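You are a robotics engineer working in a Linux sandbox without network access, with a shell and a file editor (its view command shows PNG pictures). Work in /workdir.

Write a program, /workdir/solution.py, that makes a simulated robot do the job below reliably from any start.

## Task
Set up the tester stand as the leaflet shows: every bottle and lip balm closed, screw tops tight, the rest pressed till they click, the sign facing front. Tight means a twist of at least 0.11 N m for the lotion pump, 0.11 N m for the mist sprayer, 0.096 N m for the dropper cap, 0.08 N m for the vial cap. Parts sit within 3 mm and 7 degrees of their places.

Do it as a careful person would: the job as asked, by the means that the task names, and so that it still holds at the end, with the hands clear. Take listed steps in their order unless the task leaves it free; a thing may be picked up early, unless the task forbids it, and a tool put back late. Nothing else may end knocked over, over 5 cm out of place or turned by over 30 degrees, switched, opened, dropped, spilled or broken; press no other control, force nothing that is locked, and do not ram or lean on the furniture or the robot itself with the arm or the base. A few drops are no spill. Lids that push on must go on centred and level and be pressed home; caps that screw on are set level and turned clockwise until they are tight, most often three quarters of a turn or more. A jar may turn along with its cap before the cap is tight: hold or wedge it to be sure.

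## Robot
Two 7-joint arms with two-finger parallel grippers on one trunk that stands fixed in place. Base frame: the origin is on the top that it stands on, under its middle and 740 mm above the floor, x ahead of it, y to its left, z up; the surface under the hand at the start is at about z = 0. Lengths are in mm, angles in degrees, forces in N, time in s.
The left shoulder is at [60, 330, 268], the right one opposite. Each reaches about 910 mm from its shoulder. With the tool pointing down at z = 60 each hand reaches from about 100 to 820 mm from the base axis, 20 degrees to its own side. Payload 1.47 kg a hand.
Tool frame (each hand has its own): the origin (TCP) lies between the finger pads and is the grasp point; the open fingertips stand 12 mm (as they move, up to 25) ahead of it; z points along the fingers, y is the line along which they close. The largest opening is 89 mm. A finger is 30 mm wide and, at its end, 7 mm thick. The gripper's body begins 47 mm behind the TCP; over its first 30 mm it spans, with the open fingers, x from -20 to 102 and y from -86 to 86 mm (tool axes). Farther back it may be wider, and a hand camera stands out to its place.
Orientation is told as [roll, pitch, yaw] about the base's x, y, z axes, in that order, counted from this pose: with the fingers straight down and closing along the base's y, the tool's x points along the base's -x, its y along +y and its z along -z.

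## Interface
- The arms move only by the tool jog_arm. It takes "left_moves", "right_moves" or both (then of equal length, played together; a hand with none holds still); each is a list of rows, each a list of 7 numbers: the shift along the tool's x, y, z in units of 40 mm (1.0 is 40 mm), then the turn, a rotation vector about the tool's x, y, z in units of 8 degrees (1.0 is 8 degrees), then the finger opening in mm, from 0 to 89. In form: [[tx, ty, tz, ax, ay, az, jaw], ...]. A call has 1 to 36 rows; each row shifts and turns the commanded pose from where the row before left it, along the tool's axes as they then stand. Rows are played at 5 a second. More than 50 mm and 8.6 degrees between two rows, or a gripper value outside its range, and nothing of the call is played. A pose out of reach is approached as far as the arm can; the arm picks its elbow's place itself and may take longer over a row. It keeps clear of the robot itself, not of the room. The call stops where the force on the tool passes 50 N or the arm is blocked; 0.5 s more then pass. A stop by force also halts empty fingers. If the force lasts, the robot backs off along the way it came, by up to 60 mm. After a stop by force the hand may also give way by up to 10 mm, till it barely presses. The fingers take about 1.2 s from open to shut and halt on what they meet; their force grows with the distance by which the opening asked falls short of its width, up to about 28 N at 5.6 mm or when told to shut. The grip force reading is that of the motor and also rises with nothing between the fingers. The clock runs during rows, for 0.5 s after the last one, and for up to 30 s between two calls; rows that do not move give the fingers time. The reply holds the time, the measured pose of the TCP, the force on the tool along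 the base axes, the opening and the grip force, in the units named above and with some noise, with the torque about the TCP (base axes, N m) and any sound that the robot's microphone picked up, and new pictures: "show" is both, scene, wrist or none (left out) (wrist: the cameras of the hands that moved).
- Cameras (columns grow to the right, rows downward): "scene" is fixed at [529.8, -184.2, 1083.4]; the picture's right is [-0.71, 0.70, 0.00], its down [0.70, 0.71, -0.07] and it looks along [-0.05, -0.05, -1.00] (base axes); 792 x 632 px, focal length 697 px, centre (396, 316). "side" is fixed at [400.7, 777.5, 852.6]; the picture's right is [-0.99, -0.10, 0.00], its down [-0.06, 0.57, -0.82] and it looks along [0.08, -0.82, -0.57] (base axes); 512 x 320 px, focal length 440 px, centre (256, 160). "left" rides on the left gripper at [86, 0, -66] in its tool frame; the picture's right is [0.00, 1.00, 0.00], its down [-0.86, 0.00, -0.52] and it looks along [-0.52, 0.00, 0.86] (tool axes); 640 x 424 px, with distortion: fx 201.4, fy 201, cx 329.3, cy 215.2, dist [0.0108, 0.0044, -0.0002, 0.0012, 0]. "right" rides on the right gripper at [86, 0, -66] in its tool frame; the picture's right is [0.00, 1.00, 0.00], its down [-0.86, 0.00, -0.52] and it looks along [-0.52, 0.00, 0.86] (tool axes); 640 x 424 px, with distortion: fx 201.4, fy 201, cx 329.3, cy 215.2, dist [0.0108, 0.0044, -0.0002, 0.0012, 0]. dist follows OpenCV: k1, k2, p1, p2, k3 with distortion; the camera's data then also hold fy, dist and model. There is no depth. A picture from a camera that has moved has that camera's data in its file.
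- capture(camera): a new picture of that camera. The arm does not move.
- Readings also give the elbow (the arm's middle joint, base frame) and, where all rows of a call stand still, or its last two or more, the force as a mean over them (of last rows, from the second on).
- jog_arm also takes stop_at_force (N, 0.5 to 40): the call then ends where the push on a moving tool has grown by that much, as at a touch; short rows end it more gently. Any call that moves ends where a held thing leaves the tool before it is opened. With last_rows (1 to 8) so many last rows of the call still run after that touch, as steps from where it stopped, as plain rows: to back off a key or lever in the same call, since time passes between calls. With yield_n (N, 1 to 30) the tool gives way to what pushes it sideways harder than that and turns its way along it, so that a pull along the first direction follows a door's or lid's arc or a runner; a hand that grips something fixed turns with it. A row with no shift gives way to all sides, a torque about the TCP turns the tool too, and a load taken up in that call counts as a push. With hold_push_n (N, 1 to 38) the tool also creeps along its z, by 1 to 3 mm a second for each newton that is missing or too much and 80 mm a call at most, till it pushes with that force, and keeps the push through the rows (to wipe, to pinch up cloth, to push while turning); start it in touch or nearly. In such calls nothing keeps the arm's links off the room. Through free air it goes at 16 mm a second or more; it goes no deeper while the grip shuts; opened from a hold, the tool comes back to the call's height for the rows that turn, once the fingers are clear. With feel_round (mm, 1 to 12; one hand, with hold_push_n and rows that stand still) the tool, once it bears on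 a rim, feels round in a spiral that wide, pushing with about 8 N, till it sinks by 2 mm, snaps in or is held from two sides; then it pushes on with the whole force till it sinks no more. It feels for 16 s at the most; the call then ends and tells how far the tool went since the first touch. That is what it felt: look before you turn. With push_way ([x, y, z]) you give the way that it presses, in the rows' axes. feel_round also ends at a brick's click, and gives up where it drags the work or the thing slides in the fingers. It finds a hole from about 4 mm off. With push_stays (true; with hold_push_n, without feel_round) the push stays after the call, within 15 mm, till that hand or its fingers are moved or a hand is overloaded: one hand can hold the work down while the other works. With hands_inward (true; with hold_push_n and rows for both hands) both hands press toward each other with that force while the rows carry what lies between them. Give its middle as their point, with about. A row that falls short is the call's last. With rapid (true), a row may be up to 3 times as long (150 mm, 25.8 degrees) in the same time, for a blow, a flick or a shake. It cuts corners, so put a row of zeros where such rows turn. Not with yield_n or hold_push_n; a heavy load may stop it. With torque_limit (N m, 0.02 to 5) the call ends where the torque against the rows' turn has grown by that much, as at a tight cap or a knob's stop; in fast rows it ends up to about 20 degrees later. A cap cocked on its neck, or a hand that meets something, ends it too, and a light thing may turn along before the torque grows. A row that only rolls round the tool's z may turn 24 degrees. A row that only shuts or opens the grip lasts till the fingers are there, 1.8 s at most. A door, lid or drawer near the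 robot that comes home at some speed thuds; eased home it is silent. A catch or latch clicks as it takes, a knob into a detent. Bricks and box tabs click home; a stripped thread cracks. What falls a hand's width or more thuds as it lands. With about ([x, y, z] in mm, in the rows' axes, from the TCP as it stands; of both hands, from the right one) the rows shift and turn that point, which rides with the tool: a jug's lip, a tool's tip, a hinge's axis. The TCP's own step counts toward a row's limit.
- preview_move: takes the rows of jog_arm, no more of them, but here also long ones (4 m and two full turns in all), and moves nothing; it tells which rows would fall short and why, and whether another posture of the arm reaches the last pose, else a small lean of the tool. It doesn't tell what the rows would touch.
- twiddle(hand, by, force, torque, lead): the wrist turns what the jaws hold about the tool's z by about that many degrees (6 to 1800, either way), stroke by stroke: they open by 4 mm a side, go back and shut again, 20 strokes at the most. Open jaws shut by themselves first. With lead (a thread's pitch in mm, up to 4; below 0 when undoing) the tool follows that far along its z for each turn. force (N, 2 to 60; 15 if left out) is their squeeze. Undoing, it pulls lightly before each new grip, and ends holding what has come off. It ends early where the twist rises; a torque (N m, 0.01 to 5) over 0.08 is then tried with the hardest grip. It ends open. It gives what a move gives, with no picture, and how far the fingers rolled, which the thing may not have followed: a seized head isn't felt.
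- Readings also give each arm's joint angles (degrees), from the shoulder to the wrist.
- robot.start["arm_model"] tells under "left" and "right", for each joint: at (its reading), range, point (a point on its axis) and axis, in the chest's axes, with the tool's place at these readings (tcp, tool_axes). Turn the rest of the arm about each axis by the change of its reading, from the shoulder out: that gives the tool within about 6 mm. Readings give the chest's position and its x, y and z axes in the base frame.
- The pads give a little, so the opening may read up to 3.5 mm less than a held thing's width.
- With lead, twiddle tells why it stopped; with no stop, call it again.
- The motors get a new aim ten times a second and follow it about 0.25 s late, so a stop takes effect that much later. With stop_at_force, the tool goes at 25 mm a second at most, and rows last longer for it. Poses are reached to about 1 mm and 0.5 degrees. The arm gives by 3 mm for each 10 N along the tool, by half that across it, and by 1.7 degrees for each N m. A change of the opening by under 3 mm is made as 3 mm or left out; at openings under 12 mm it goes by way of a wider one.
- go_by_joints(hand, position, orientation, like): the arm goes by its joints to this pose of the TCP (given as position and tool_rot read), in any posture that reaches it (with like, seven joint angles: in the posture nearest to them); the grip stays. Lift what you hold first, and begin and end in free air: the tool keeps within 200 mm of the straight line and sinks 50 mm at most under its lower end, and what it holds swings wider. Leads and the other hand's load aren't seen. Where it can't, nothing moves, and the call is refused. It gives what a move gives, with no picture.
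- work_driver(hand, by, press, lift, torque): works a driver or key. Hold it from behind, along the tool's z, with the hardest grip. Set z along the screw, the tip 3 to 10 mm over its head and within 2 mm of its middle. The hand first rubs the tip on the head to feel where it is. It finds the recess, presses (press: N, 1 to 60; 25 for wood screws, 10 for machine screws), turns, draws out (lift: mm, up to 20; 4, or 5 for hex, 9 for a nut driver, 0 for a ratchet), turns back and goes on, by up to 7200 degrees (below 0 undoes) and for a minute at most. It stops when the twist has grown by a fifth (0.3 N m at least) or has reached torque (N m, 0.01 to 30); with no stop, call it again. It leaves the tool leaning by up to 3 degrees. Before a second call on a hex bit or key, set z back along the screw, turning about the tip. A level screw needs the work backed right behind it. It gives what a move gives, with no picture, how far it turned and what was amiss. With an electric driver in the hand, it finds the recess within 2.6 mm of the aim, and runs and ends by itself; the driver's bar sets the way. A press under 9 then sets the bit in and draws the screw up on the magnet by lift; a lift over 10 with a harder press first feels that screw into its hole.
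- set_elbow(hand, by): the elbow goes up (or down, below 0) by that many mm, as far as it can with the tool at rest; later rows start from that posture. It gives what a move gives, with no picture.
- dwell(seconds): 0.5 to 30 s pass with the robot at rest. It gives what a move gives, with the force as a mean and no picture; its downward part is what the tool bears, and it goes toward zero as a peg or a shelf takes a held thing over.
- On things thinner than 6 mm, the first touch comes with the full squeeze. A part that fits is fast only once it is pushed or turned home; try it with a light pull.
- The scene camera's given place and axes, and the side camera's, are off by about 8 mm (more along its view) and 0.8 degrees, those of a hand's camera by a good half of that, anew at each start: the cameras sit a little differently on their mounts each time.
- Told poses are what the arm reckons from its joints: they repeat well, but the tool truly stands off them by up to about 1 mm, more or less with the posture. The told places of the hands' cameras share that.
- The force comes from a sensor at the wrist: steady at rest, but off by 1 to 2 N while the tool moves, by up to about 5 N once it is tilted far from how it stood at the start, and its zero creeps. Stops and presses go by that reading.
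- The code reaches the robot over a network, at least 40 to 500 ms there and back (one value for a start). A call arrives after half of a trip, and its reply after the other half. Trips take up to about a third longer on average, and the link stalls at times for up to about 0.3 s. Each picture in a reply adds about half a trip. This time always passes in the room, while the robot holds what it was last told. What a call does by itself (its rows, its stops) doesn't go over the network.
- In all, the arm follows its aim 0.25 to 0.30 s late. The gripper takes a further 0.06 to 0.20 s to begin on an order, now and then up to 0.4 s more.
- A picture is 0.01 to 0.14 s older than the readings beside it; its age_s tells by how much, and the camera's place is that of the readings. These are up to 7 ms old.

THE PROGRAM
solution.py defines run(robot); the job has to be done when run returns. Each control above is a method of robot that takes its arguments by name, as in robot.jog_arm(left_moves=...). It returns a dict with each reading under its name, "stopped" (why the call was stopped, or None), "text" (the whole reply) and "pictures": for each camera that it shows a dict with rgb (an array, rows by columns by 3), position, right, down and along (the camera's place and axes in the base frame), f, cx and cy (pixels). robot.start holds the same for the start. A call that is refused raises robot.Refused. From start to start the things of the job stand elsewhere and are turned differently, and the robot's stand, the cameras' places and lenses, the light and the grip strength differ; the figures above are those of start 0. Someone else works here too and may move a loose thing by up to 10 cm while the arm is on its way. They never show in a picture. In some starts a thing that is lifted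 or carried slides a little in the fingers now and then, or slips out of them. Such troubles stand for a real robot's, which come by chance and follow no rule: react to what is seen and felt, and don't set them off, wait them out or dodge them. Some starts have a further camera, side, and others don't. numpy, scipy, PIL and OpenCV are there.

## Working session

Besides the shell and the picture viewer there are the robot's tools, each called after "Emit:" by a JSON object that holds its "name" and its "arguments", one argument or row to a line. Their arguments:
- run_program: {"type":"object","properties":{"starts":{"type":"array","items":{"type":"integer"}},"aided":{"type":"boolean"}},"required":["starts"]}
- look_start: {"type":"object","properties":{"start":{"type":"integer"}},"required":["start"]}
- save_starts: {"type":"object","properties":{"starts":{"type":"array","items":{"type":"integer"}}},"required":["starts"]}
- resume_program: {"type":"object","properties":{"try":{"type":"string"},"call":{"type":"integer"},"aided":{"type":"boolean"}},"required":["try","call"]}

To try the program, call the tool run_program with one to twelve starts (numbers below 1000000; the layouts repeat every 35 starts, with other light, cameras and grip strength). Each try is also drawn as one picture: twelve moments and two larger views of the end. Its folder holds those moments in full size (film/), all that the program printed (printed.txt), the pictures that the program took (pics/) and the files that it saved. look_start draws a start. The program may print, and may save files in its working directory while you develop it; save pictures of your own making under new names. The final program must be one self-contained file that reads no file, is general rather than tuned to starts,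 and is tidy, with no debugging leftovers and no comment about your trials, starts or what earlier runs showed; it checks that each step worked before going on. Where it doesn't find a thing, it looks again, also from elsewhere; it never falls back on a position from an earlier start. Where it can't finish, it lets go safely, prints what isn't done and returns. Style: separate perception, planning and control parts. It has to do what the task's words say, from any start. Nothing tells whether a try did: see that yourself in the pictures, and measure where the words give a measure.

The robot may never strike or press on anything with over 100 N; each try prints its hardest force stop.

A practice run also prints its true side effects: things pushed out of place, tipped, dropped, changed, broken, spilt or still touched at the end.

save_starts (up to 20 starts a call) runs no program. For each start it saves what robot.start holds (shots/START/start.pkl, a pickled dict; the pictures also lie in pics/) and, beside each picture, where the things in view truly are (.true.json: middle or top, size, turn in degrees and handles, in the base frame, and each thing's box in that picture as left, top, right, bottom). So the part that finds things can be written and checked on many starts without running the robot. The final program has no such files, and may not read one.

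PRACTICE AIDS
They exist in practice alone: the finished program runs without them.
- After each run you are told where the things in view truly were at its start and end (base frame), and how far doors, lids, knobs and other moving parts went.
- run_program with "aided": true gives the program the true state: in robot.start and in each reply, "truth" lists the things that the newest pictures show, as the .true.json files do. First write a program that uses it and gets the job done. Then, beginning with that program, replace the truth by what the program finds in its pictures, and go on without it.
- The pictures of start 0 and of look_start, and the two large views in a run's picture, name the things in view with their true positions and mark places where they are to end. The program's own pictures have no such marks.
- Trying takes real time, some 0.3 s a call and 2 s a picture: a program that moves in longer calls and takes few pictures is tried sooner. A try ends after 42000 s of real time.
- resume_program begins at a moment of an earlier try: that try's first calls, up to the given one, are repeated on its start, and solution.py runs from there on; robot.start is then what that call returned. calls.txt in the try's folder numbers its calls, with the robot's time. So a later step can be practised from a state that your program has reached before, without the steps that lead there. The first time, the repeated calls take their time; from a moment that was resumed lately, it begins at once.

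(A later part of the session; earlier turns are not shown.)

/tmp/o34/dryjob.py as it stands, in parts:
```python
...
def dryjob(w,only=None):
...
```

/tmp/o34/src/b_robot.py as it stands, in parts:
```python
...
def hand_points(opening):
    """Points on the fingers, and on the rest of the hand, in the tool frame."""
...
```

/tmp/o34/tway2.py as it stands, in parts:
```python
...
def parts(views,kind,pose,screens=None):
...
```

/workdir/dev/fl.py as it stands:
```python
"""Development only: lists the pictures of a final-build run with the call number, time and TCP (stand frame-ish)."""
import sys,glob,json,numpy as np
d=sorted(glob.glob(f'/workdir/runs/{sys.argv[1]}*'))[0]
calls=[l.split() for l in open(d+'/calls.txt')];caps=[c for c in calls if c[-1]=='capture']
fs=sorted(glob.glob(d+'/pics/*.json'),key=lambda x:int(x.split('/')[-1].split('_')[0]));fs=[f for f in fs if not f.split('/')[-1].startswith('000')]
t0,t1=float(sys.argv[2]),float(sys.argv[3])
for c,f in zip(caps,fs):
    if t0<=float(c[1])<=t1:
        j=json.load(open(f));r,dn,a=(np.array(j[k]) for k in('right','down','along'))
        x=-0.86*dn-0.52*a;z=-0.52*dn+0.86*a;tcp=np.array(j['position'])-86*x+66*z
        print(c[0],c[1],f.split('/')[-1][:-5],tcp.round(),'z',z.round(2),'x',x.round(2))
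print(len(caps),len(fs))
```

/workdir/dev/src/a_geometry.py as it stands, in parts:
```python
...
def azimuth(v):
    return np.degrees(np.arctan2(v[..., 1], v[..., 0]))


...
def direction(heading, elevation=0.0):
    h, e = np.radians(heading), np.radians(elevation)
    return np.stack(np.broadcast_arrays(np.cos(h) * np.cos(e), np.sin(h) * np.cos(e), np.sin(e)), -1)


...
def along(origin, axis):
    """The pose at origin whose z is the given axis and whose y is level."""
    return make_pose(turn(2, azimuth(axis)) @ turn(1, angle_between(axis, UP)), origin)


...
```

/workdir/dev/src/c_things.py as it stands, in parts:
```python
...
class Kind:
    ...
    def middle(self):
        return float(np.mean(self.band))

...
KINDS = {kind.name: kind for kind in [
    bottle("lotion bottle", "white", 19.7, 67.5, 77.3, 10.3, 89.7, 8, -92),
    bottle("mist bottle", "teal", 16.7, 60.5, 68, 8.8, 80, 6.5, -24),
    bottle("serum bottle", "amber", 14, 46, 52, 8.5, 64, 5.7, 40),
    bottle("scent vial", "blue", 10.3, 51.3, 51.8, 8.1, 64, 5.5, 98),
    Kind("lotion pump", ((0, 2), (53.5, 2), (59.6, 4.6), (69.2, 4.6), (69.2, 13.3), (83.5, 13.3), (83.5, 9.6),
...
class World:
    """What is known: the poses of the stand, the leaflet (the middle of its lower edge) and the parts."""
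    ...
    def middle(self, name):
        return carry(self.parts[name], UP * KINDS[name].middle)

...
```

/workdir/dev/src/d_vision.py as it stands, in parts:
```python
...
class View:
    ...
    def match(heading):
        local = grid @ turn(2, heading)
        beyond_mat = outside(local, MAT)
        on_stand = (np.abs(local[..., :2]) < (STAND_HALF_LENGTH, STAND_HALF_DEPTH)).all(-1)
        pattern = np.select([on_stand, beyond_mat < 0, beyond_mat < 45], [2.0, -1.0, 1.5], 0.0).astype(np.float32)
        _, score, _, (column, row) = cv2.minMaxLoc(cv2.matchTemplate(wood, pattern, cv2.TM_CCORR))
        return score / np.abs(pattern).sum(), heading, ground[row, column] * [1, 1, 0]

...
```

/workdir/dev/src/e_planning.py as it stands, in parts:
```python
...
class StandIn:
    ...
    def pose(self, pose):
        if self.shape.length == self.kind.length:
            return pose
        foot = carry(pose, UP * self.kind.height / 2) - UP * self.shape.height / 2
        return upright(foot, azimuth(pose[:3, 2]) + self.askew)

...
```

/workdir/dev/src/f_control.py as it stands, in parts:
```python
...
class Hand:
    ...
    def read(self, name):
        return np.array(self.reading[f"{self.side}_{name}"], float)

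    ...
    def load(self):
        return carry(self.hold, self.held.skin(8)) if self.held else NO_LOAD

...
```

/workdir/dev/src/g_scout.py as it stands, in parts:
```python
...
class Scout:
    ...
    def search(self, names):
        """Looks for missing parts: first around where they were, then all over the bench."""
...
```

```bash
cd /workdir/dev; cat > t20.py <<'E'
"""Development only: the slim cover against the post, with small changes of its pose."""
from dryjob import *
import io,contextlib
rng=np.random.default_rng(int(sys.argv[1]) if sys.argv[1:] else 0)
for i in range(5):
    w=World(**pickle.load(open('worlds/h20_slim.pkl','rb')));w.missing=set();name='slim cover';k=KINDS[name]
    m=w.middle(name)+np.r_[rng.normal(0,.8,2),0]*(i>0);a=direction(azimuth(w.parts[name][:3,2])+rng.normal(0,4)*(i>0));w.parts[name]=along(m-a*k.middle,a)
    t=time.process_time();buf=io.StringIO()
    with contextlib.redirect_stdout(buf): job=dryjob(w,[name])
    print(i,f'{time.process_time()-t:.0f}s',name in w.closed,[l[:110] for l in buf.getvalue().split('\n') if l.startswith(('Trouble','!!!','PLAN'))],flush=True)
E
python t20.py; python fl.py 038_start55 0 100000 | awk '{print}' | sed -n '/./p' | tail -n +95 | head -70 | cut -c1-100
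```

```text
0 20s True ['PLAN slim cover 30.7 right span32 [ -4.9 -13.   19.2] (-8, -10, 50, 22.2) (-240, -10, 50, 1.6)', 'PLAN slim cover 6.0 right span22 [-20.8   0.   22.8] (-315, -10, 40, 0.5) (-245, 80, 40, 3.0)']
1 19s True ['PLAN slim cover 30.5 right span32 [ -4.9 -13.   19.2] (-6, -10, 50, 22.2) (-240, -10, 50, 1.5)', 'PLAN slim cover 4.5 right span22 [-20.8   0.   22.8] (-315, -10, 40, 0.7) (-245, 80, 40, 1.4)']
2 28s False ['PLAN purple cap 14.2 right span17 [15.9 -0.  26.8] (-215, -35, 29, 5.9) (-125, -35, 35, 0.8)', 'Trouble: no way is found to bring the slim cover to its place.', 'Trouble: no way is found to bring the slim cover to its place.']
3 23s True ['PLAN slim cover 30.6 right span27 [ -1.5 -13.4  18.8] (8, -10, 45, 22.0) (-225, -10, 45, 1.6)', 'PLAN slim cover 5.9 right span22 [-20.8   0.   22.8] (-315, -10, 40, 0.5) (-245, 80, 40, 3.0)']
4 26s True ['PLAN slim cover 30.1 right span27 [ -6.  -13.4  18.8] (2, -5, 45, 22.4) (-135, -5, 45, 1.6)', 'PLAN slim cover 4.2 right span22 [-20.8   0.   22.8] (-225, -10, 40, 0.5) (-245, 80, 40, 1.2)']
457 809.2 506_right [246. -78.  70.] z [-0.07 -0.04 -1.  ] x [ 0.87  0.5  -0.08]
461 814.4 511_right [251. -79.  70.] z [ 0.04 -0.07 -1.  ] x [-0.5   0.87 -0.08]
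464 818.2 514_right [263. -68.  68.] z [-0.1  -0.06 -1.  ] x [-0.86 -0.5   0.12]
467 834.9 517_right [242. -67.  77.] z [ 0.  0. -1.] x [-0.65  0.77  0.  ]
469 836.6 519_right [241. -67.  55.] z [ 0. -0. -1.] x [-0.64  0.78 -0.  ]
474 842.3 524_right [241. -67.  77.] z [-0.01 -0.01 -1.  ] x [-0.63  0.78  0.  ]
476 843.9 526_right [356. -29.  85.] z [-0.  0. -1.] x [-0.26  0.97  0.  ]
483 855.9 534_right [356. -42.  78.] z [-0.07 -0.05 -1.  ] x [ 0.87  0.5  -0.09]
485 858.6 536_right [361. -43.  77.] z [ 0.04 -0.07 -1.  ] x [-0.5   0.87 -0.08]
487 861.3 538_right [362. -38.  78.] z [ 0.08  0.05 -1.  ] x [-0.87 -0.5  -0.09]
490 868.5 541_right [351. -48.  86.] z [-0.13 -0.04 -1.  ] x [-0.96 -0.27  0.14]
492 870.2 543_right [350. -48.  65.] z [-0.14 -0.04 -0.99] x [-0.95 -0.29  0.15]
497 876.4 548_right [350. -48.  86.] z [-0.15 -0.04 -0.99] x [-0.95 -0.29  0.15]
502 885.5 553_right [ 424. -260.  167.] z [ 0.64 -0.75 -0.17] x [ 0.11 -0.13  0.99]
504 888.5 555_right [ 401. -232.  134.] z [ 0.63 -0.76 -0.16] x [ 0.11 -0.13  0.99]
506 891.6 557_right [ 436. -274.  150.] z [ 0.63 -0.76 -0.17] x [ 0.11 -0.13  0.99]
512 900.9 563_right [ 425. -260.  167.] z [ 0.64 -0.76 -0.17] x [ 0.11 -0.13  0.99]
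517 907.2 569_right [ 437. -274.  163.] z [ 0.   -0.   -1.01] x [ 0.   -1.01  0.  ]
528 925.2 580_right [ 256. -232.   94.] z [-0.66 -0.18 -0.74] x [-0.71 -0.19  0.68]
531 928.2 583_right [ 213. -196.   67.] z [-0.18 -0.66 -0.74] x [-0.19 -0.71  0.68]
533 930.2 585_right [ 210. -209.   77.] z [-0.13 -0.5  -0.86] x [-0.22 -0.83  0.52]
537 944.1 589_right [ 199. -247.   80.] z [-0.37 -0.35 -0.87] x [ 0.63  0.6  -0.51]
539 945.8 591_right [ 201. -246.   58.] z [-0.37 -0.34 -0.87] x [ 0.63  0.6  -0.5 ]
544 951.7 597_right [ 201. -247.   81.] z [-0.36 -0.35 -0.87] x [ 0.64  0.59 -0.5 ]
548 956.2 601_right [ 347. -177.   88.] z [-0.36 -0.35 -0.87] x [ 0.62  0.62 -0.5 ]
555 967.6 608_right [ 347. -180.   82.] z [-0.02 -0.08 -1.  ] x [ 0.26  0.97 -0.09]
558 971.8 611_right [ 364. -181.   81.] z [-0.12  0.03 -1.  ] x [-0.96  0.26  0.12]
563 981.1 616_right [ 353. -161.   80.] z [-0.03 -0.12 -1.  ] x [-0.26 -0.96  0.12]
566 986.2 619_right [ 341. -182.   87.] z [ 0.06  0.06 -1.  ] x [-0.72 -0.69 -0.09]
568 987.9 621_right [ 340. -182.   66.] z [ 0.07  0.07 -1.  ] x [-0.7  -0.71 -0.09]
573 993.9 626_right [ 340. -183.   88.] z [ 0.07  0.06 -1.  ] x [-0.7  -0.72 -0.09]
577 999.2 631_right [ 577. -391.  200.] z [-0.34 -0.94 -0.09] x [-0.03 -0.08  1.  ]
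579 1000.8 633_right [ 577. -392.  215.] z [-0.34 -0.94 -0.08] x [-0.03 -0.08  1.  ]
581 1002.4 635_right [ 571. -408.  214.] z [-0.33 -0.94 -0.08] x [-0.03 -0.07  1.  ]
585 1010.9 639_right [ 578. -392.  156.] z [-0.34 -0.94 -0.08] x [-0.03 -0.07  1.  ]
588 1013.5 642_right [ 578. -392.  200.] z [-0.34 -0.94 -0.08] x [-0.03 -0.07  1.  ]
593 1020.1 647_right [ 571. -408.  206.] z [ 0.    0.   -1.01] x [-0.18 -0.99 -0.  ]
604 1037.1 658_right [ 343. -215.   59.] z [-0.48 -0.48 -0.74] x [-0.52 -0.52  0.68]
606 1038.3 660_right [ 344. -215.   60.] z [-0.48 -0.48 -0.74] x [-0.52 -0.52  0.68]
608 1039.6 662_right [ 349. -210.   48.] z [-0.58 -0.59 -0.58] x [-0.41 -0.41  0.82]
615 1064.7 670_right [ 303. -247.  145.] z [ 0.14 -0.1  -0.99] x [-0.79  0.6  -0.18]
617 1068.8 672_right [ 304. -247.   64.] z [ 0.14 -0.1  -0.99] x [-0.79  0.6  -0.17]
626 1082.8 681_right [ 334. -263.   74.] z [-0.29  0.17 -0.95] x [-0.82  0.47  0.33]
631 1088.7 686_right [ 344. -214.   57.] z [-0.49 -0.48 -0.74] x [-0.52 -0.52  0.68]
633 1090.1 688_right [ 337. -199.   47.] z [-0.41 -0.71 -0.58] x [-0.29 -0.5   0.82]
640 1117.3 696_right [ 303. -248.  145.] z [ 0.14 -0.1  -0.99] x [ 0.79 -0.6   0.17]
642 1121.7 698_right [ 305. -248.   65.] z [ 0.14 -0.1  -0.99] x [ 0.79 -0.6   0.17]
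652 1136.6 708_right [ 333. -264.   74.] z [-0.28  0.17 -0.95] x [-0.82  0.47  0.33]
656 1141.7 712_right [ 343. -215.   57.] z [-0.48 -0.49 -0.74] x [-0.52 -0.52  0.68]
658 1143.0 714_right [ 349. -210.   46.] z [-0.58 -0.58 -0.58] x [-0.41 -0.41  0.82]
665 1170.7 721_right [ 303. -248.  145.] z [ 0.14 -0.11 -0.99] x [-0.78  0.61 -0.18]
667 1174.8 724_right [ 303. -246.   65.] z [ 0.14 -0.11 -0.99] x [-0.79  0.6  -0.17]
676 1188.5 733_right [ 333. -262.   74.] z [-0.28  0.16 -0.95] x [-0.82  0.47  0.32]
680 1193.2 737_right [ 343. -214.   57.] z [-0.49 -0.48 -0.73] x [-0.52 -0.52  0.69]
682 1194.5 739_right [ 348. -209.   47.] z [-0.58 -0.58 -0.58] x [-0.41 -0.41  0.82]
689 1221.8 746_right [ 302. -247.  144.] z [ 0.14 -0.1  -0.99] x [ 0.78 -0.6   0.18]
691 1226.3 748_right [ 302. -247.   65.] z [ 0.13 -0.11 -0.99] x [ 0.78 -0.61  0.17]
701 1241.3 759_right [ 333. -264.   74.] z [-0.28  0.16 -0.95] x [-0.82  0.48  0.32]
705 1246.2 763_right [ 345. -215.   58.] z [-0.48 -0.48 -0.74] x [-0.52 -0.52  0.68]
707 1247.6 765_right [ 336. -201.   46.] z [-0.41 -0.72 -0.58] x [-0.29 -0.5   0.82]
713 1279.2 771_right [ 306. -250.  146.] z [ 0.21 -0.15 -0.97] x [-0.77  0.59 -0.26]
715 1283.2 773_right [ 307. -250.   66.] z [ 0.2  -0.16 -0.97] x [-0.77  0.59 -0.26]
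726 1301.3 784_right [ 334. -262.   74.] z [-0.28  0.16 -0.95] x [-0.82  0.48  0.33]
730 1306.5 789_right [ 343. -268.   86.] z [-0.45  0.26 -0.86] x [-0.75  0.43  0.52]
734 1312.2 793_right [ 349. -208.   46.] z [-0.58 -0.58 -0.58] x [-0.41 -0.41  0.82]
740 1339.9 799_right [ 307. -250.  146.] z [ 0.21 -0.15 -0.97] x [ 0.77 -0.59  0.26]
742 1344.1 801_right [ 306. -250.   65.] z [ 0.21 -0.16 -0.97] x [ 0.77 -0.59  0.26]
750 1355.3 809_right [ 328. -266.   74.] z [-0.28  0.16 -0.95] x [-0.82  0.48  0.32]
756 1362.6 815_right [ 338. -218.   58.] z [-0.49 -0.48 -0.74] x [-0.52 -0.52  0.68]
759 1365.1 818_right [ 343. -212.   46.] z [-0.58 -0.58 -0.58] x [-0.4  -0.41  0.82]
```

```bash
cd /workdir/runs; python - <<'E'
import glob,re,collections
st=collections.defaultdict(list)
for d in sorted(glob.glob('03[2-6]_start*')):
    try: L=open(d+'/out.txt').read().split('\n')
    except: continue
    cur=None
    for l in L:
        if l.startswith('PLAN'):
            m=re.match(r'PLAN (\D+) [\d.]+ (\w+) span\d+ \[(.*?)\] (\(.*?\)) (\(.*?\))',l)
            cur=dict(d=d,name=m.group(1),hold=m.group(3),pick=m.group(4),place=m.group(5),gaps=[],holds=[],tr=[]);st[cur['name']].append(cur)
        elif cur and l.startswith('INSERT'): cur['gaps'].append(float(re.search(r'gap (\S+)',l).group(1)))
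        elif cur and l.startswith('HOLD'): cur['holds'].append(l[5:9])
        elif cur and l.startswith('Trouble'): cur['tr'].append(l[9:50])
for n,v in st.items():
    g=[c for c in v if c['gaps']]
    print(n,len(g),sorted(collections.Counter(len(c['gaps']) for c in g).items()))
for c in st['roller insert']:
    if c['gaps']: print(c['d'],' '.join(c['hold'].split()),c['pick'][:10],c['place'][:10],c['gaps'],' '.join(c['holds']),c['tr'][:1])
E
```

```text
lotion bottle 49 [(1, 35), (2, 2), (3, 12)]
mist bottle 49 [(1, 48), (2, 1)]
serum bottle 49 [(1, 41), (2, 4), (4, 2), (5, 1), (29, 1)]
scent vial 49 [(1, 39), (2, 5), (3, 3), (12, 1), (16, 1)]
lotion pump 49 [(1, 49)]
mist sprayer 49 [(1, 49)]
roller insert 50 [(1, 48), (3, 1), (5, 1)]
wide cover 48 [(1, 42), (2, 4), (5, 1), (7, 1)]
slim cover 49 [(1, 47), (2, 1), (29, 1)]
vial cap 49 [(1, 49)]
pink tube 49 [(1, 41), (2, 8)]
yellow tube 49 [(1, 42), (2, 4), (3, 2), (5, 1)]
green tube 48 [(1, 37), (2, 7), (3, 4)]
purple tube 49 [(1, 40), (2, 6), (3, 2), (4, 1)]
pink cap 50 [(1, 46), (2, 2), (3, 1), (29, 1)]
yellow cap 49 [(1, 45), (2, 3), (6, 1)]
green cap 46 [(1, 42), (2, 3), (3, 1)]
purple cap 49 [(1, 39), (2, 10)]
sign 51 [(1, 47), (2, 1), (3, 1), (29, 2)]
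dropper cap 46 [(1, 46)]
032_start0 -23.2 0. 20.5 (-59, 0, 3 (-195, 90, [0.6] 0.94 0.97 0.96 []
032_start10 -23.1 -0. 22.4 (-209, 8,  (-235, 80, [3.1, 3.1, 3.3, 4.3, 0.3] 0.64 0.78 0.77 0.84 ['the roller insert does not click.']
032_start10 -23.2 0. 20.5 (-218, 0,  (-215, 90, [0.7] 0.97 0.86 0.90 []
032_start11 -23.2 0. 20.5 (-240, 0,  (-215, 90, [-0.4] 0.94 0.99 0.96 []
032_start12 -23.3 0. 20.5 (-180, 0,  (-215, 90, [0.2] 0.94 0.94 0.91 []
032_start3 -23.2 -0. 20.5 (-180, 0,  (-235, 90, [0.4] 0.97 0.94 0.99 []
032_start5 -23.3 0. 20.5 (-135, 0,  (-195, 90, [0.8] 0.90 0.93 0.96 []
032_start6 -23.2 0. 20.5 (-223, 0,  (-215, 90, [-0.2] 0.91 0.94 0.94 []
032_start7 -23.2 -0. 20.5 (-223, 0,  (-195, 90, [1.4] 0.92 0.97 0.97 []
032_start9 -23.3 0. 20.5 (-108, 0,  (-195, 90, [0.1] 0.92 0.99 0.97 []
033_start0 -23.3 -0. 20.5 (-57, 0, 3 (-215, 90, [1.0] 0.94 0.99 0.88 []
033_start10 -23.2 -0. 20.5 (-231, 0,  (-245, 90, [1.4] 0.92 0.93 0.84 []
033_start14 -23.3 0. 20.5 (-183, 0,  (-215, 90, [1.0] 0.91 0.96 0.94 []
033_start15 -23.3 0. 20.5 (-1, 0, 33 (-195, 90, [0.4] 0.96 0.97 0.97 []
033_start16 -23.3 0. 20.5 (-315, 0,  (-215, 90, [7.8, 7.7, 1.0] 0.93 0.99 0.91 0.95 []
033_start17 -23.1 0. 22.4 (-169, 8,  (-225, 80, [1.1] 0.95 0.90 0.91 []
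033_start18 -23.3 -0. 20.5 (-225, 0,  (-225, 90, [0.2] 0.86 0.89 0.92 []
033_start19 -23.2 0. 20.5 (-135, 0,  (-245, 90, [0.3] 0.94 0.99 0.99 []
033_start20 -23.1 0. 22.4 (22, 8, 33 (-185, 80, [-0.5] 0.78 0.83 0.94 []
033_start21 -23.3 -0. 20.5 (-135, 0,  (-195, 90, [1.6] 0.87 0.96 0.95 []
034_start22 -23.2 0. 20.5 (-23, 0, 3 (-215, 90, [-0.4] 0.93 0.97 0.96 []
034_start23 -23.2 0. 20.5 (-183, 0,  (-195, 90, [1.2] 0.68 0.95 0.84 []
034_start24 -23.3 0. 20.5 (-58, 0, 2 (-245, 90, [0.2] 0.90 0.91 0.94 []
034_start25 -23.2 0. 20.5 (-270, 0,  (-225, 90, [0.4] 0.88 0.99 0.99 []
034_start26 -23.2 0. 20.5 (-225, 0,  (-215, 90, [0.7] 0.84 0.90 0.94 []
034_start27 -23.2 -0. 23. (-33, -5,  (-195, 85, [0.2] 0.88 0.92 0.86 []
034_start28 -23.2 -0. 20.5 (0, 0, 33, (-205, 90, [0.4] 0.87 0.91 0.94 []
034_start29 -23.2 0. 20.5 (-275, 0,  (-245, 90, [1.0] 0.84 0.91 0.94 []
034_start30 -23.3 0. 20.5 (-118, 0,  (-245, 90, [0.2] 0.88 0.96 0.95 []
034_start32 -23.2 0. 20.5 (-308, 0,  (-205, 90, [1.0] 0.97 0.84 0.90 []
035_start1 -23.2 0. 20.5 (-136, 0,  (-215, 90, [-0.9] 0.95 0.96 0.93 []
035_start2 -23.2 -0. 20.5 (32, 0, 27 (-195, 90, [1.0] 0.91 0.79 0.88 []
035_start23 -23.3 -0. 20.5 (-180, 0,  (-195, 90, [1.3] 0.72 0.85 0.85 []
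035_start26 -23.2 0. 20.5 (1, 0, 33, (-195, 90, [0.1] 0.89 0.89 0.93 []
035_start29 -23.3 0. 20.5 (-226, 0,  (-245, 90, [1.0] 0.81 0.94 0.91 []
035_start31 -23.2 -0. 20.5 (-184, 0,  (-215, 90, [0.1] 0.80 0.97 0.94 []
035_start33 -23.3 -0. 20.5 (-57, 0, 3 (-215, 90, [1.0] 0.97 0.97 0.84 []
035_start34 -23.3 0. 20.5 (-97, 0, 2 (-245, 90, [-0.6] 0.99 0.92 0.93 []
035_start4 -23.2 -0. 23. (-258, -5, (-195, 85, [0.4] 0.95 0.96 0.96 []
035_start8 -23.3 0. 20.5 (-270, 0,  (-195, 90, [0.8] 0.89 0.81 0.81 []
036_start35 -23.3 0. 20.5 (-57, 0, 3 (-215, 90, [0.1] 0.90 0.80 0.88 []
036_start38 -23.2 0. 20.5 (-53, 0, 3 (-235, 90, [-0.8] 0.96 0.99 0.97 []
036_start40 -23.3 0. 20.5 (-136, 0,  (-195, 90, [0.2] 0.92 0.91 0.92 []
036_start41 -23.2 -0. 20.5 (-224, 0,  (-215, 90, [-1.0] 0.96 0.78 0.97 []
036_start42 -23.2 0. 20.5 (-229, 0,  (-195, 90, [1.4] 0.84 0.95 0.97 []
036_start44 -23.2 -0. 21.5 (-132, -5, (-205, 85, [0.9] 0.91 0.97 0.92 []
036_start45 -23.2 0. 20.5 (-226, 0,  (-245, 90, [1.1] 0.84 0.94 0.91 []
036_start46 -23.2 0. 20.5 (-239, 0,  (-215, 90, [0.9] 0.99 1.00 0.97 []
036_start48 -23.3 0. 20.5 (-270, 0,  (-205, 90, [1.0] 0.77 0.90 0.87 []
036_start52 -23.2 -0. 20.5 (-91, 0, 3 (-215, 90, [-0.3] 0.95 0.96 0.94 []
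```

```bash
cd /workdir/runs/038_start54; sed -n 515,575p calls.txt | cut -c1-210; cd /workdir/dev; python fl.py 038_start54 860 960 | cut -c1-100
```

```text
515 1042.0 s go_by_joints
516 1043.8 s jog_arm
517 1044.0 s capture
518 1046.3 s jog_arm
519 1051.0 s jog_arm
520 1052.2 s jog_arm
521 1054.1 s jog_arm
522 1056.6 s go_by_joints
523 1057.0 s capture
524 1059.9 s go_by_joints
525 1060.2 s capture
526 1062.4 s go_by_joints
527 1062.7 s capture
528 1065.7 s go_by_joints
529 1068.5 s go_by_joints
530 1068.8 s capture
531 1071.6 s go_by_joints
532 1071.9 s capture
533 1073.5 s go_by_joints
534 1073.9 s capture
535 1076.0 s go_by_joints
536 1078.9 s go_by_joints
537 1079.2 s capture
538 1081.8 s go_by_joints
539 1082.1 s capture
540 1084.6 s go_by_joints
541 1087.0 s go_by_joints
542 1087.5 s capture
543 1089.6 s go_by_joints
544 1089.9 s capture
545 1092.0 s go_by_joints
546 1092.3 s capture
547 1105.5 s go_by_joints
548 1108.2 s go_by_joints
549 1110.2 s go_by_joints
550 1110.5 s capture
551 1113.3 s go_by_joints
552 1113.6 s capture
553 1116.7 s go_by_joints
554 1119.5 s go_by_joints
555 1122.1 s go_by_joints
556 1122.4 s capture
557 1128.9 s jog_arm
558 1131.1 s go_by_joints
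559 1131.4 s capture
560 1134.3 s jog_arm
561 1134.7 s capture
562 1137.7 s jog_arm
563 1139.2 s jog_arm
564 1140.8 s jog_arm
565 1142.5 s jog_arm
566 1143.7 s jog_arm
567 1145.2 s jog_arm
568 1148.0 s go_by_joints
569 1150.8 s go_by_joints
570 1151.1 s capture
571 1154.0 s go_by_joints
572 1154.3 s capture
573 1156.5 s go_by_joints
574 1157.7 s go_by_joints
575 1159.6 s go_by_joints
428 869.2 477_right [ 272. -122.   60.] z [-0.21 -0.79 -0.58] x [-0.15 -0.56  0.82]
430 871.6 479_right [ 283. -156.   82.] z [-0.37 -0.36 -0.86] x [-0.61 -0.61  0.52]
432 873.4 481_right [ 276. -149.   82.] z [-0.26 -0.45 -0.86] x [-0.43 -0.74  0.52]
438 912.9 488_right [ 245. -178.  131.] z [ 0. -0. -1.] x [ 0.93 -0.38  0.  ]
440 917.1 490_right [ 244. -179.   63.] z [-0.   -0.01 -1.  ] x [ 0.93 -0.38 -0.  ]
445 924.1 495_right [ 245. -178.  131.] z [ 0.  0. -1.] x [ 0.93 -0.39  0.  ]
451 933.5 501_right [ 394. -168.   85.] z [-0. -0. -1.] x [-0.5   0.87 -0.  ]
459 950.0 509_right [ 390. -156.   78.] z [ 0.02  0.08 -1.  ] x [-0.26 -0.97 -0.08]
461 953.2 512_right [ 386. -158.   78.] z [-0.08  0.02 -1.  ] x [ 0.97 -0.26 -0.09]
463 956.3 514_right [ 388. -162.   77.] z [-0.02 -0.08 -1.  ] x [ 0.26  0.97 -0.09]
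662 662
```

```bash
cd /workdir/runs; python - <<'E'
import glob,re,collections
for d in sorted(glob.glob('0[23][0-9]_start*')):
    try: L=open(d+'/out.txt').read().split('\n')
    except: continue
    cur=None;cs=[]
    for l in L:
        if l.startswith('PLAN'):
            m=re.match(r'PLAN (\D+) [\d.]+',l)
            cur=dict(name=m.group(1),ev=[],n=0);cs.append(cur)
        elif cur and l.startswith('INSERT'): cur['ev'].append(re.search(r'gap (\S+)',l).group(1));cur['n']+=1
        elif cur and l.startswith('HOLD'):
            m=re.match(r'HOLD (\S+) .*\[(.*)\] (\S+)',l);v=[float(x) for x in m.group(2).split()]
            cur['ev'].append(f"H{m.group(1)}/{sum(x*x for x in v)**.5:.1f}/{float(m.group(3)):.0f}")
        elif cur and l.startswith('Trouble'): cur['ev'].append('T:'+l[13:50])
        elif cur and l.startswith('PRESS'): cur['ev'].append('P'+l[-1])
    for c in cs:
        if c['n']>1 and ('cap' in c['name'] or 'cover' in c['name'] or 'roller' in c['name']) and d>'026':
            ev=c['ev'];print(d[:3]+d[9:],c['name'][:6],' '.join(ev if len(ev)<20 else ev[:16]+['...']+ev[-3:])[:190])
E
```

```text
0311 wide c H0.88/13.7/0 H0.79/0.5/0 H0.70/0.5/0 11.9 H0.78/0.2/0 11.8 12.0 11.9 11.9 12.1 11.9 12.1 12.0 12.2 12.0 12.1 ... 12.0 T:wide cover does not go into its place H0.77/0.2/0
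0311 wide c H0.79/14.4/0 H0.70/0.1/0 H0.63/0.1/0 12.0 H0.81/0.3/0 11.6 11.5 11.6 11.5 11.6 11.3 11.4 11.7 11.5 11.5 11.5 ... 11.5 T:wide cover does not go into its place H0.78/0.5/0
0311 wide c H0.83/12.5/0 H0.82/0.7/0 H0.64/0.3/0 12.4 H0.80/0.5/0 13.2 13.0 13.1 12.9 13.2 13.0 13.0 13.1 13.0 13.0 13.2 ... 13.1 T:wide cover does not go into its place H0.81/0.6/0
0311 yellow H0.84/2.7/7 H0.59/0.8/0 H0.70/0.4/0 12.4 H0.72/0.4/0 12.8 11.1 13.1 3.4 P1
0311 green  H0.64/0.5/0 H0.63/0.4/0 H0.82/3.0/7 12.7 H0.70/0.6/0 13.2 12.1 13.3 12.9 13.0 12.6 10.6 2.3 P1
0311 purple H0.77/0.8/0 H0.77/0.5/0 H0.82/0.3/0 12.6 H0.75/0.1/0 13.1 11.3 13.0 12.4 12.8 11.2 0.8 P1
03113 wide c H0.52/0.2/0 H0.79/14.8/1 H0.76/0.2/0 11.9 H0.74/0.1/0 11.8 11.9 11.9 11.7 11.7 11.7 11.8 11.7 11.9 11.8 11.8 ... 11.6 T:wide cover does not go into its place H0.69/0.4/0
03113 wide c H0.76/15.1/1 H0.72/0.7/0 H0.68/0.4/0 10.8 H0.70/0.2/0 10.9 11.1 10.9 11.1 11.1 11.1 11.0 11.0 11.0 11.0 11.0 ... 11.1 T:wide cover does not go into its place H0.75/0.2/0
03113 wide c H0.82/16.1/2 H0.74/0.6/0 H0.68/0.3/0 11.3 H0.79/0.3/0 10.9 11.0 11.1 10.9 10.9 11.1 11.0 11.0 11.4 11.2 10.9 ... 10.9 T:wide cover does not go into its place H0.81/0.5/0
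03113 wide c H0.73/12.6/0 H0.66/0.4/0 H0.49/0.1/0 13.4 H0.70/0.4/0 12.9 12.8 12.8 13.0 13.0 12.8 12.8 12.6 12.7 12.8 12.7 ... 12.8 T:wide cover does not go into its place H0.74/0.1/0
03113 wide c H0.44/0.0/1 H0.73/16.9/2 H0.51/0.4/0 11.2 H0.55/0.2/0 11.4 11.3 11.3 11.5 11.5 11.5 11.7 11.4 11.5 11.6 11.3 ... 11.4 T:wide cover does not go into its place H0.71/0.1/0
03113 pink c H0.89/0.5/0 H0.68/0.6/0 H0.61/0.4/0 9.2 H0.72/0.3/0 10.3 -0.6 P1
03113 green  H0.57/0.5/0 H0.73/8.0/1 H0.62/0.3/0 12.5 H0.69/0.4/0 12.1 12.2 12.1 12.4 12.2 12.3 11.9 11.7 12.2 12.2 11.9 ... 12.0 T:green cap does not go into its place. H0.52/0.1/0
03113 green  H0.63/0.6/0 H0.67/0.6/0 H0.55/0.0/0 9.3 H0.59/0.2/0 8.9 9.6 -2.2 P1
03113 purple H0.56/0.4/0 H0.79/3.0/0 H0.65/1.9/5 13.7 H0.77/0.2/0 14.1 14.0 13.9 13.7 13.9 13.8 13.8 13.8 13.7 13.9 13.8 ... T:purple cap does not go into its place H0.67/0.4/0 T:purple cap is not to be 
03113 purple H0.69/0.6/0 H0.88/0.5/0 H0.59/0.2/0 10.9 H0.75/0.2/0 11.0 10.7 10.8 10.8 10.9 10.6 10.7 10.7 10.7 10.9 10.7 ... 10.7 T:purple cap does not go into its place H0.69/0.2/0
0312 wide c H0.68/0.2/1 H0.65/0.3/0 H0.67/0.2/0 6.6 H0.84/0.6/0 1.2 P1 T:ay is found to bring the slim cover t T:ay is found to bring the slim cover t T:ay is found to bring the slim cover t T:slim cove
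0312 vial c H0.84/2.5/3 H0.83/1.3/0 H0.73/0.4/0 18.1 H0.83/0.1/0 17.9 18.0 18.1 18.3 17.8 18.2 18.0 18.0 17.9 18.0 17.9 ... 18.4 T:vial cap does not go into its place. H0.78/0.2/0
0312 yellow H0.69/0.3/0 H0.73/0.6/0 H0.51/0.4/0 11.3 H0.54/0.2/0 11.5 11.6 11.4 11.2 11.5 11.6 11.3 11.6 11.3 11.3 11.2 ... 11.4 T:yellow cap does not go into its place H0.81/11.2/2
0312 yellow H0.64/0.9/0 H0.58/0.4/0 H0.55/0.3/0 10.4 H0.57/0.2/0 10.3 10.3 10.3 10.5 10.5 10.3 10.5 10.4 10.2 10.3 10.4 ... 10.4 T:yellow cap does not go into its place H0.76/13.9/20
0312 yellow H0.69/0.1/0 H0.56/0.4/0 H0.64/0.1/0 9.7 H0.77/0.2/0 10.0 10.0 9.7 10.2 10.1 10.2 10.0 10.0 10.1 10.3 10.2 ... 10.1 T:yellow cap does not go into its place H0.69/0.1/0
0313 wide c H0.83/0.7/0 H0.84/0.9/0 H0.79/0.5/0 6.0 H0.91/0.5/0 5.5 7.0 5.7 6.5 5.1 P1
0313 yellow H0.67/0.7/0 H0.62/0.4/0 H0.66/0.2/0 8.6 H0.75/0.4/0 -1.6 P1
0315 wide c H0.59/0.2/1 H0.79/17.5/1 H0.71/0.4/0 11.8 H0.75/0.1/0 11.9 11.9 11.8 11.9 11.8 12.0 11.9 11.8 11.9 11.9 11.9 ... 10.0 T:wide cover does not go into its place H0.86/2.5/0
0315 wide c H0.73/0.2/0 H0.67/0.3/0 H0.68/0.2/0 5.9 H0.65/0.4/0 1.2 P1
0315 green  H0.57/0.6/0 H0.69/0.1/0 H0.73/0.4/0 9.9 H0.69/0.3/0 11.1 11.4 -0.6 P1
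0318 slim c H0.74/0.2/0 H0.87/3.2/2 H0.63/0.7/0 8.5 H0.83/0.2/0 7.2 8.5 8.5 8.0 7.7 8.5 8.8 8.7 8.6 8.5 7.4 2.4 P1
0318 yellow H0.77/0.8/0 H0.71/0.4/0 H0.72/0.4/0 8.5 H0.75/0.1/0 -1.3 P1
0318 green  H0.56/0.9/0 H0.48/0.7/0 H0.62/0.4/0 9.2 H0.80/0.4/0 -1.6 P1
0318 purple H0.63/0.7/0 H0.66/0.0/0 H0.55/0.2/0 10.3 H0.58/0.0/0 -1.6 P1
0320 purple H0.83/0.4/0 H0.94/0.4/0 H0.96/0.3/0 9.2 H0.93/0.1/0 -1.1 P1
03210 roller H0.64/0.0/0 H0.78/0.1/0 H0.77/0.2/0 3.1 H0.84/0.1/0 3.1 3.3 4.3 0.3 P0 T:roller insert does not click. T:fingertips do not find the roller ins
03210 pink c H0.74/0.7/0 H0.80/0.5/0 H0.70/0.2/0 11.7 H0.64/0.0/0 12.0 11.8 11.8 11.7 11.8 11.7 11.7 11.8 11.7 11.7 11.8 ... 11.6 T:pink cap does not go into its place. H0.69/0.1/0
03210 green  H0.84/0.6/0 H0.98/0.2/0 H0.91/0.3/0 9.0 H0.82/0.3/0 -0.9 P1
03211 slim c H0.68/0.2/1 H0.79/0.1/0 H0.74/0.2/0 6.0 H0.82/0.2/0 0.7 P1
0323 wide c H1.00/0.1/0 H0.99/0.7/0 H1.00/0.7/0 5.5 H1.00/0.6/0 0.1 P1
0325 purple H0.85/0.7/0 H0.90/0.3/0 H0.91/0.5/0 9.6 H0.88/0.0/0 -0.6 P1
0326 purple H0.86/0.5/0 H0.87/1.1/0 H0.99/0.5/0 10.0 H0.98/0.2/0 -1.4 P1
0329 wide c H1.00/1.0/0 H1.00/0.6/0 H0.92/0.1/0 5.4 H1.00/0.2/0 0.2 P1
03310 wide c H0.99/0.3/0 H0.88/0.1/0 H0.88/0.2/0 6.2 H1.00/0.1/0 7.5 5.9 7.4 6.5 7.6 1.1 P1
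03310 purple H1.00/1.2/0 H0.91/0.6/0 H0.96/0.2/0 9.4 H0.80/0.2/0 -1.0 P1
03315 wide c H0.93/0.8/0 H0.97/0.2/0 H0.99/0.3/0 6.1 H1.00/0.4/0 -0.6 P1
03316 roller H0.93/0.9/0 H0.99/1.0/0 H0.91/0.2/0 7.8 H0.95/0.2/0 7.7 1.0 P1
03320 pink c H0.87/0.6/0 H0.90/0.1/0 H0.93/0.3/0 8.2 H0.80/0.2/0 -1.9 P1
03426 slim c H0.98/0.6/1 H0.94/0.5/0 H0.92/0.4/0 21.3 H0.88/0.4/0 21.0 20.8 20.9 20.9 20.9 20.8 20.9 20.8 20.9 20.8 20.8 ... 20.9 T:slim cover does not go into its place H0.90/0.3/0
03430 wide c H0.94/0.3/0 H0.99/0.7/0 H0.89/0.2/0 6.0 H1.00/0.4/0 6.1 6.3 5.8 0.7 P1
03432 green  H0.84/0.3/0 H0.97/0.4/0 H0.94/0.3/0 9.2 H0.87/0.1/0 -0.7 P1
03432 purple H0.90/0.5/0 H0.90/0.3/0 H0.93/0.3/0 10.9 H0.88/0.1/0 -1.0 P1
0352 purple H0.94/0.5/0 H0.92/0.5/0 H0.92/0.7/0 9.1 H0.88/0.2/0 -1.0 P1
03526 purple H0.97/0.4/0 H0.94/0.1/0 H0.89/0.2/0 9.6 H0.81/0.2/0 -0.7 P1
03529 purple H0.92/0.6/0 H0.90/0.3/0 H0.93/0.1/0 8.9 H0.84/0.1/0 -1.0 P1
03531 yellow H0.91/1.0/0 H0.96/0.5/0 H0.97/0.3/0 10.2 H0.91/0.2/0 9.1 10.6 9.3 9.4 -0.9 P1
03533 wide c H0.93/0.2/3 H1.00/0.9/0 H0.91/0.3/0 5.7 H0.92/0.2/0 0.0 P1
03534 yellow H0.97/0.5/0 H0.98/0.2/0 H0.99/0.3/0 9.7 H0.96/0.3/0 -1.0 P1
0354 pink c H0.92/0.5/0 H0.71/0.6/0 H0.85/0.2/7 10.9 H0.83/0.2/0 3.8 P1
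03635 yellow H0.84/0.8/0 H0.93/0.5/0 H0.97/0.4/0 8.6 H0.95/0.2/0 -1.2 P1
03635 green  H0.90/0.9/0 H0.89/0.2/0 H0.94/0.0/0 9.8 H0.94/0.2/0 10.8 -0.6 P1
03638 yellow H0.95/0.6/0 H0.98/0.0/0 H0.95/0.3/0 9.7 H0.95/0.3/0 -0.5 P1
03638 purple H0.94/1.2/0 H0.93/0.4/0 H0.96/0.2/0 10.8 H0.99/0.3/0 -0.6 P1
03644 purple H0.81/0.7/0 H0.80/0.3/0 H0.77/0.3/0 9.3 H0.77/0.4/0 -0.3 P1
03645 green  H0.87/0.6/0 H0.90/0.7/0 H0.94/0.1/0 9.2 H0.91/0.4/0 -1.2 P1
03652 pink c H0.93/0.4/0 H0.98/2.6/0 H0.99/0.6/0 9.2 H0.98/0.1/0 9.2 -0.5 P1
```

```bash
cd /workdir/dev; sed -n 1,164p src/a_geometry.py | grep -A8 -E "^def (sheet|block|box|steps|tool_axes|apart|upright|along|direction|ring)\b" | grep -v '^--' | grep -v '^$' | head -90; cat ed.py; python -c "
from harness import *
from i_job import *
print([a.shape for a in hand_points(40)])"
```

```text
def direction(heading, elevation=0.0):
    h, e = np.radians(heading), np.radians(elevation)
    return np.stack(np.broadcast_arrays(np.cos(h) * np.cos(e), np.sin(h) * np.cos(e), np.sin(e)), -1)
def upright(origin, heading=0.0):
    return make_pose(turn(2, heading), origin)
def along(origin, axis):
    """The pose at origin whose z is the given axis and whose y is level."""
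    return make_pose(turn(2, azimuth(axis)) @ turn(1, angle_between(axis, UP)), origin)
def tool_axes(heading, tilt):
    """Tool axes with level jaws: the camera's side faces heading and is raised by tilt from the pose straight down."""
    return turn(2, heading) @ np.diag([1.0, -1.0, -1.0]) @ turn(1, tilt)
def roll_pitch_yaw(axes):
    """The turns about the fixed x, y and z axes, in that order, that give these axes."""
    yaw = azimuth(axes[:, 0])
    rest = turn(2, -yaw) @ axes
def apart(a, b):
    """Distance and angle between two poses."""
    swing = Rotation.from_matrix(a[:3, :3].T @ b[:3, :3]).magnitude()
    return np.linalg.norm(a[:3, 3] - b[:3, 3]), np.degrees(swing)
def steps(low, high, spacing):
    return np.linspace(low, high, int(np.ceil(abs(high - low) / spacing)) + 1)
def block(near, far, spacing):
    """Points on the surface of a block between two level rectangles, each (x0, x1, y0, y1, z)."""
    near, far = np.array(near, float), np.array(far, float)
    size = [max(r[1] - r[0] for r in (near, far)), max(r[3] - r[2] for r in (near, far)), np.abs(far - near).max()]
    a, b, c = np.meshgrid(*[steps(0, 1, spacing / max(s, 1e-6)) for s in size], indexing="ij")
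    skin = (a % 1 == 0) | (b % 1 == 0) | (c % 1 == 0)
    a, b, r = a[skin], b[skin], near + c[skin, None] * (far - near)
    return np.c_[r[:, 0] + a * (r[:, 1] - r[:, 0]), r[:, 2] + b * (r[:, 3] - r[:, 2]), r[:, 4]]
def box(x0, x1, y0, y1, z0, z1, spacing):
    return block((x0, x1, y0, y1, z0), (x0, x1, y0, y1, z1), spacing)
def sheet(x0, x1, y0, y1, z, spacing):
    x, y = np.meshgrid(steps(x0, x1, spacing), steps(y0, y1, spacing))
    return np.c_[x.ravel(), y.ravel(), np.full(x.size, z)]
def ring(radius, z, count):
    return direction(np.arange(count) * 360 / count) * radius + UP * z
def lathe(profile, spacing):
    """Points on the closed surface that a profile of (z, radius) sweeps about z."""
    corners = np.array([(profile[0][0], 0), *profile, (profile[-1][0], 0)], float)
    rings = [ring(r, z, int(2 * np.pi * r / spacing) + 1)
             for a, b in zip(corners, corners[1:])
def sub(f,a,b,n=1):
    p=f'/workdir/dev/src/{f}.py';t=open(p).read();assert t.count(a)>=1,(f,a[:70]);open(p,'w').write(t.replace(a,b,n))
def cut(f,start,end,new):
    """replaces from the line that begins with start up to (not including) the one that begins with end"""
    p=f'/workdir/dev/src/{f}.py';t=open(p).read();i=t.index(start);j=t.index(end,i+1) if end else len(t);open(p,'w').write(t[:i]+new+t[j:])
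[(312, 3), (890, 3)]
```

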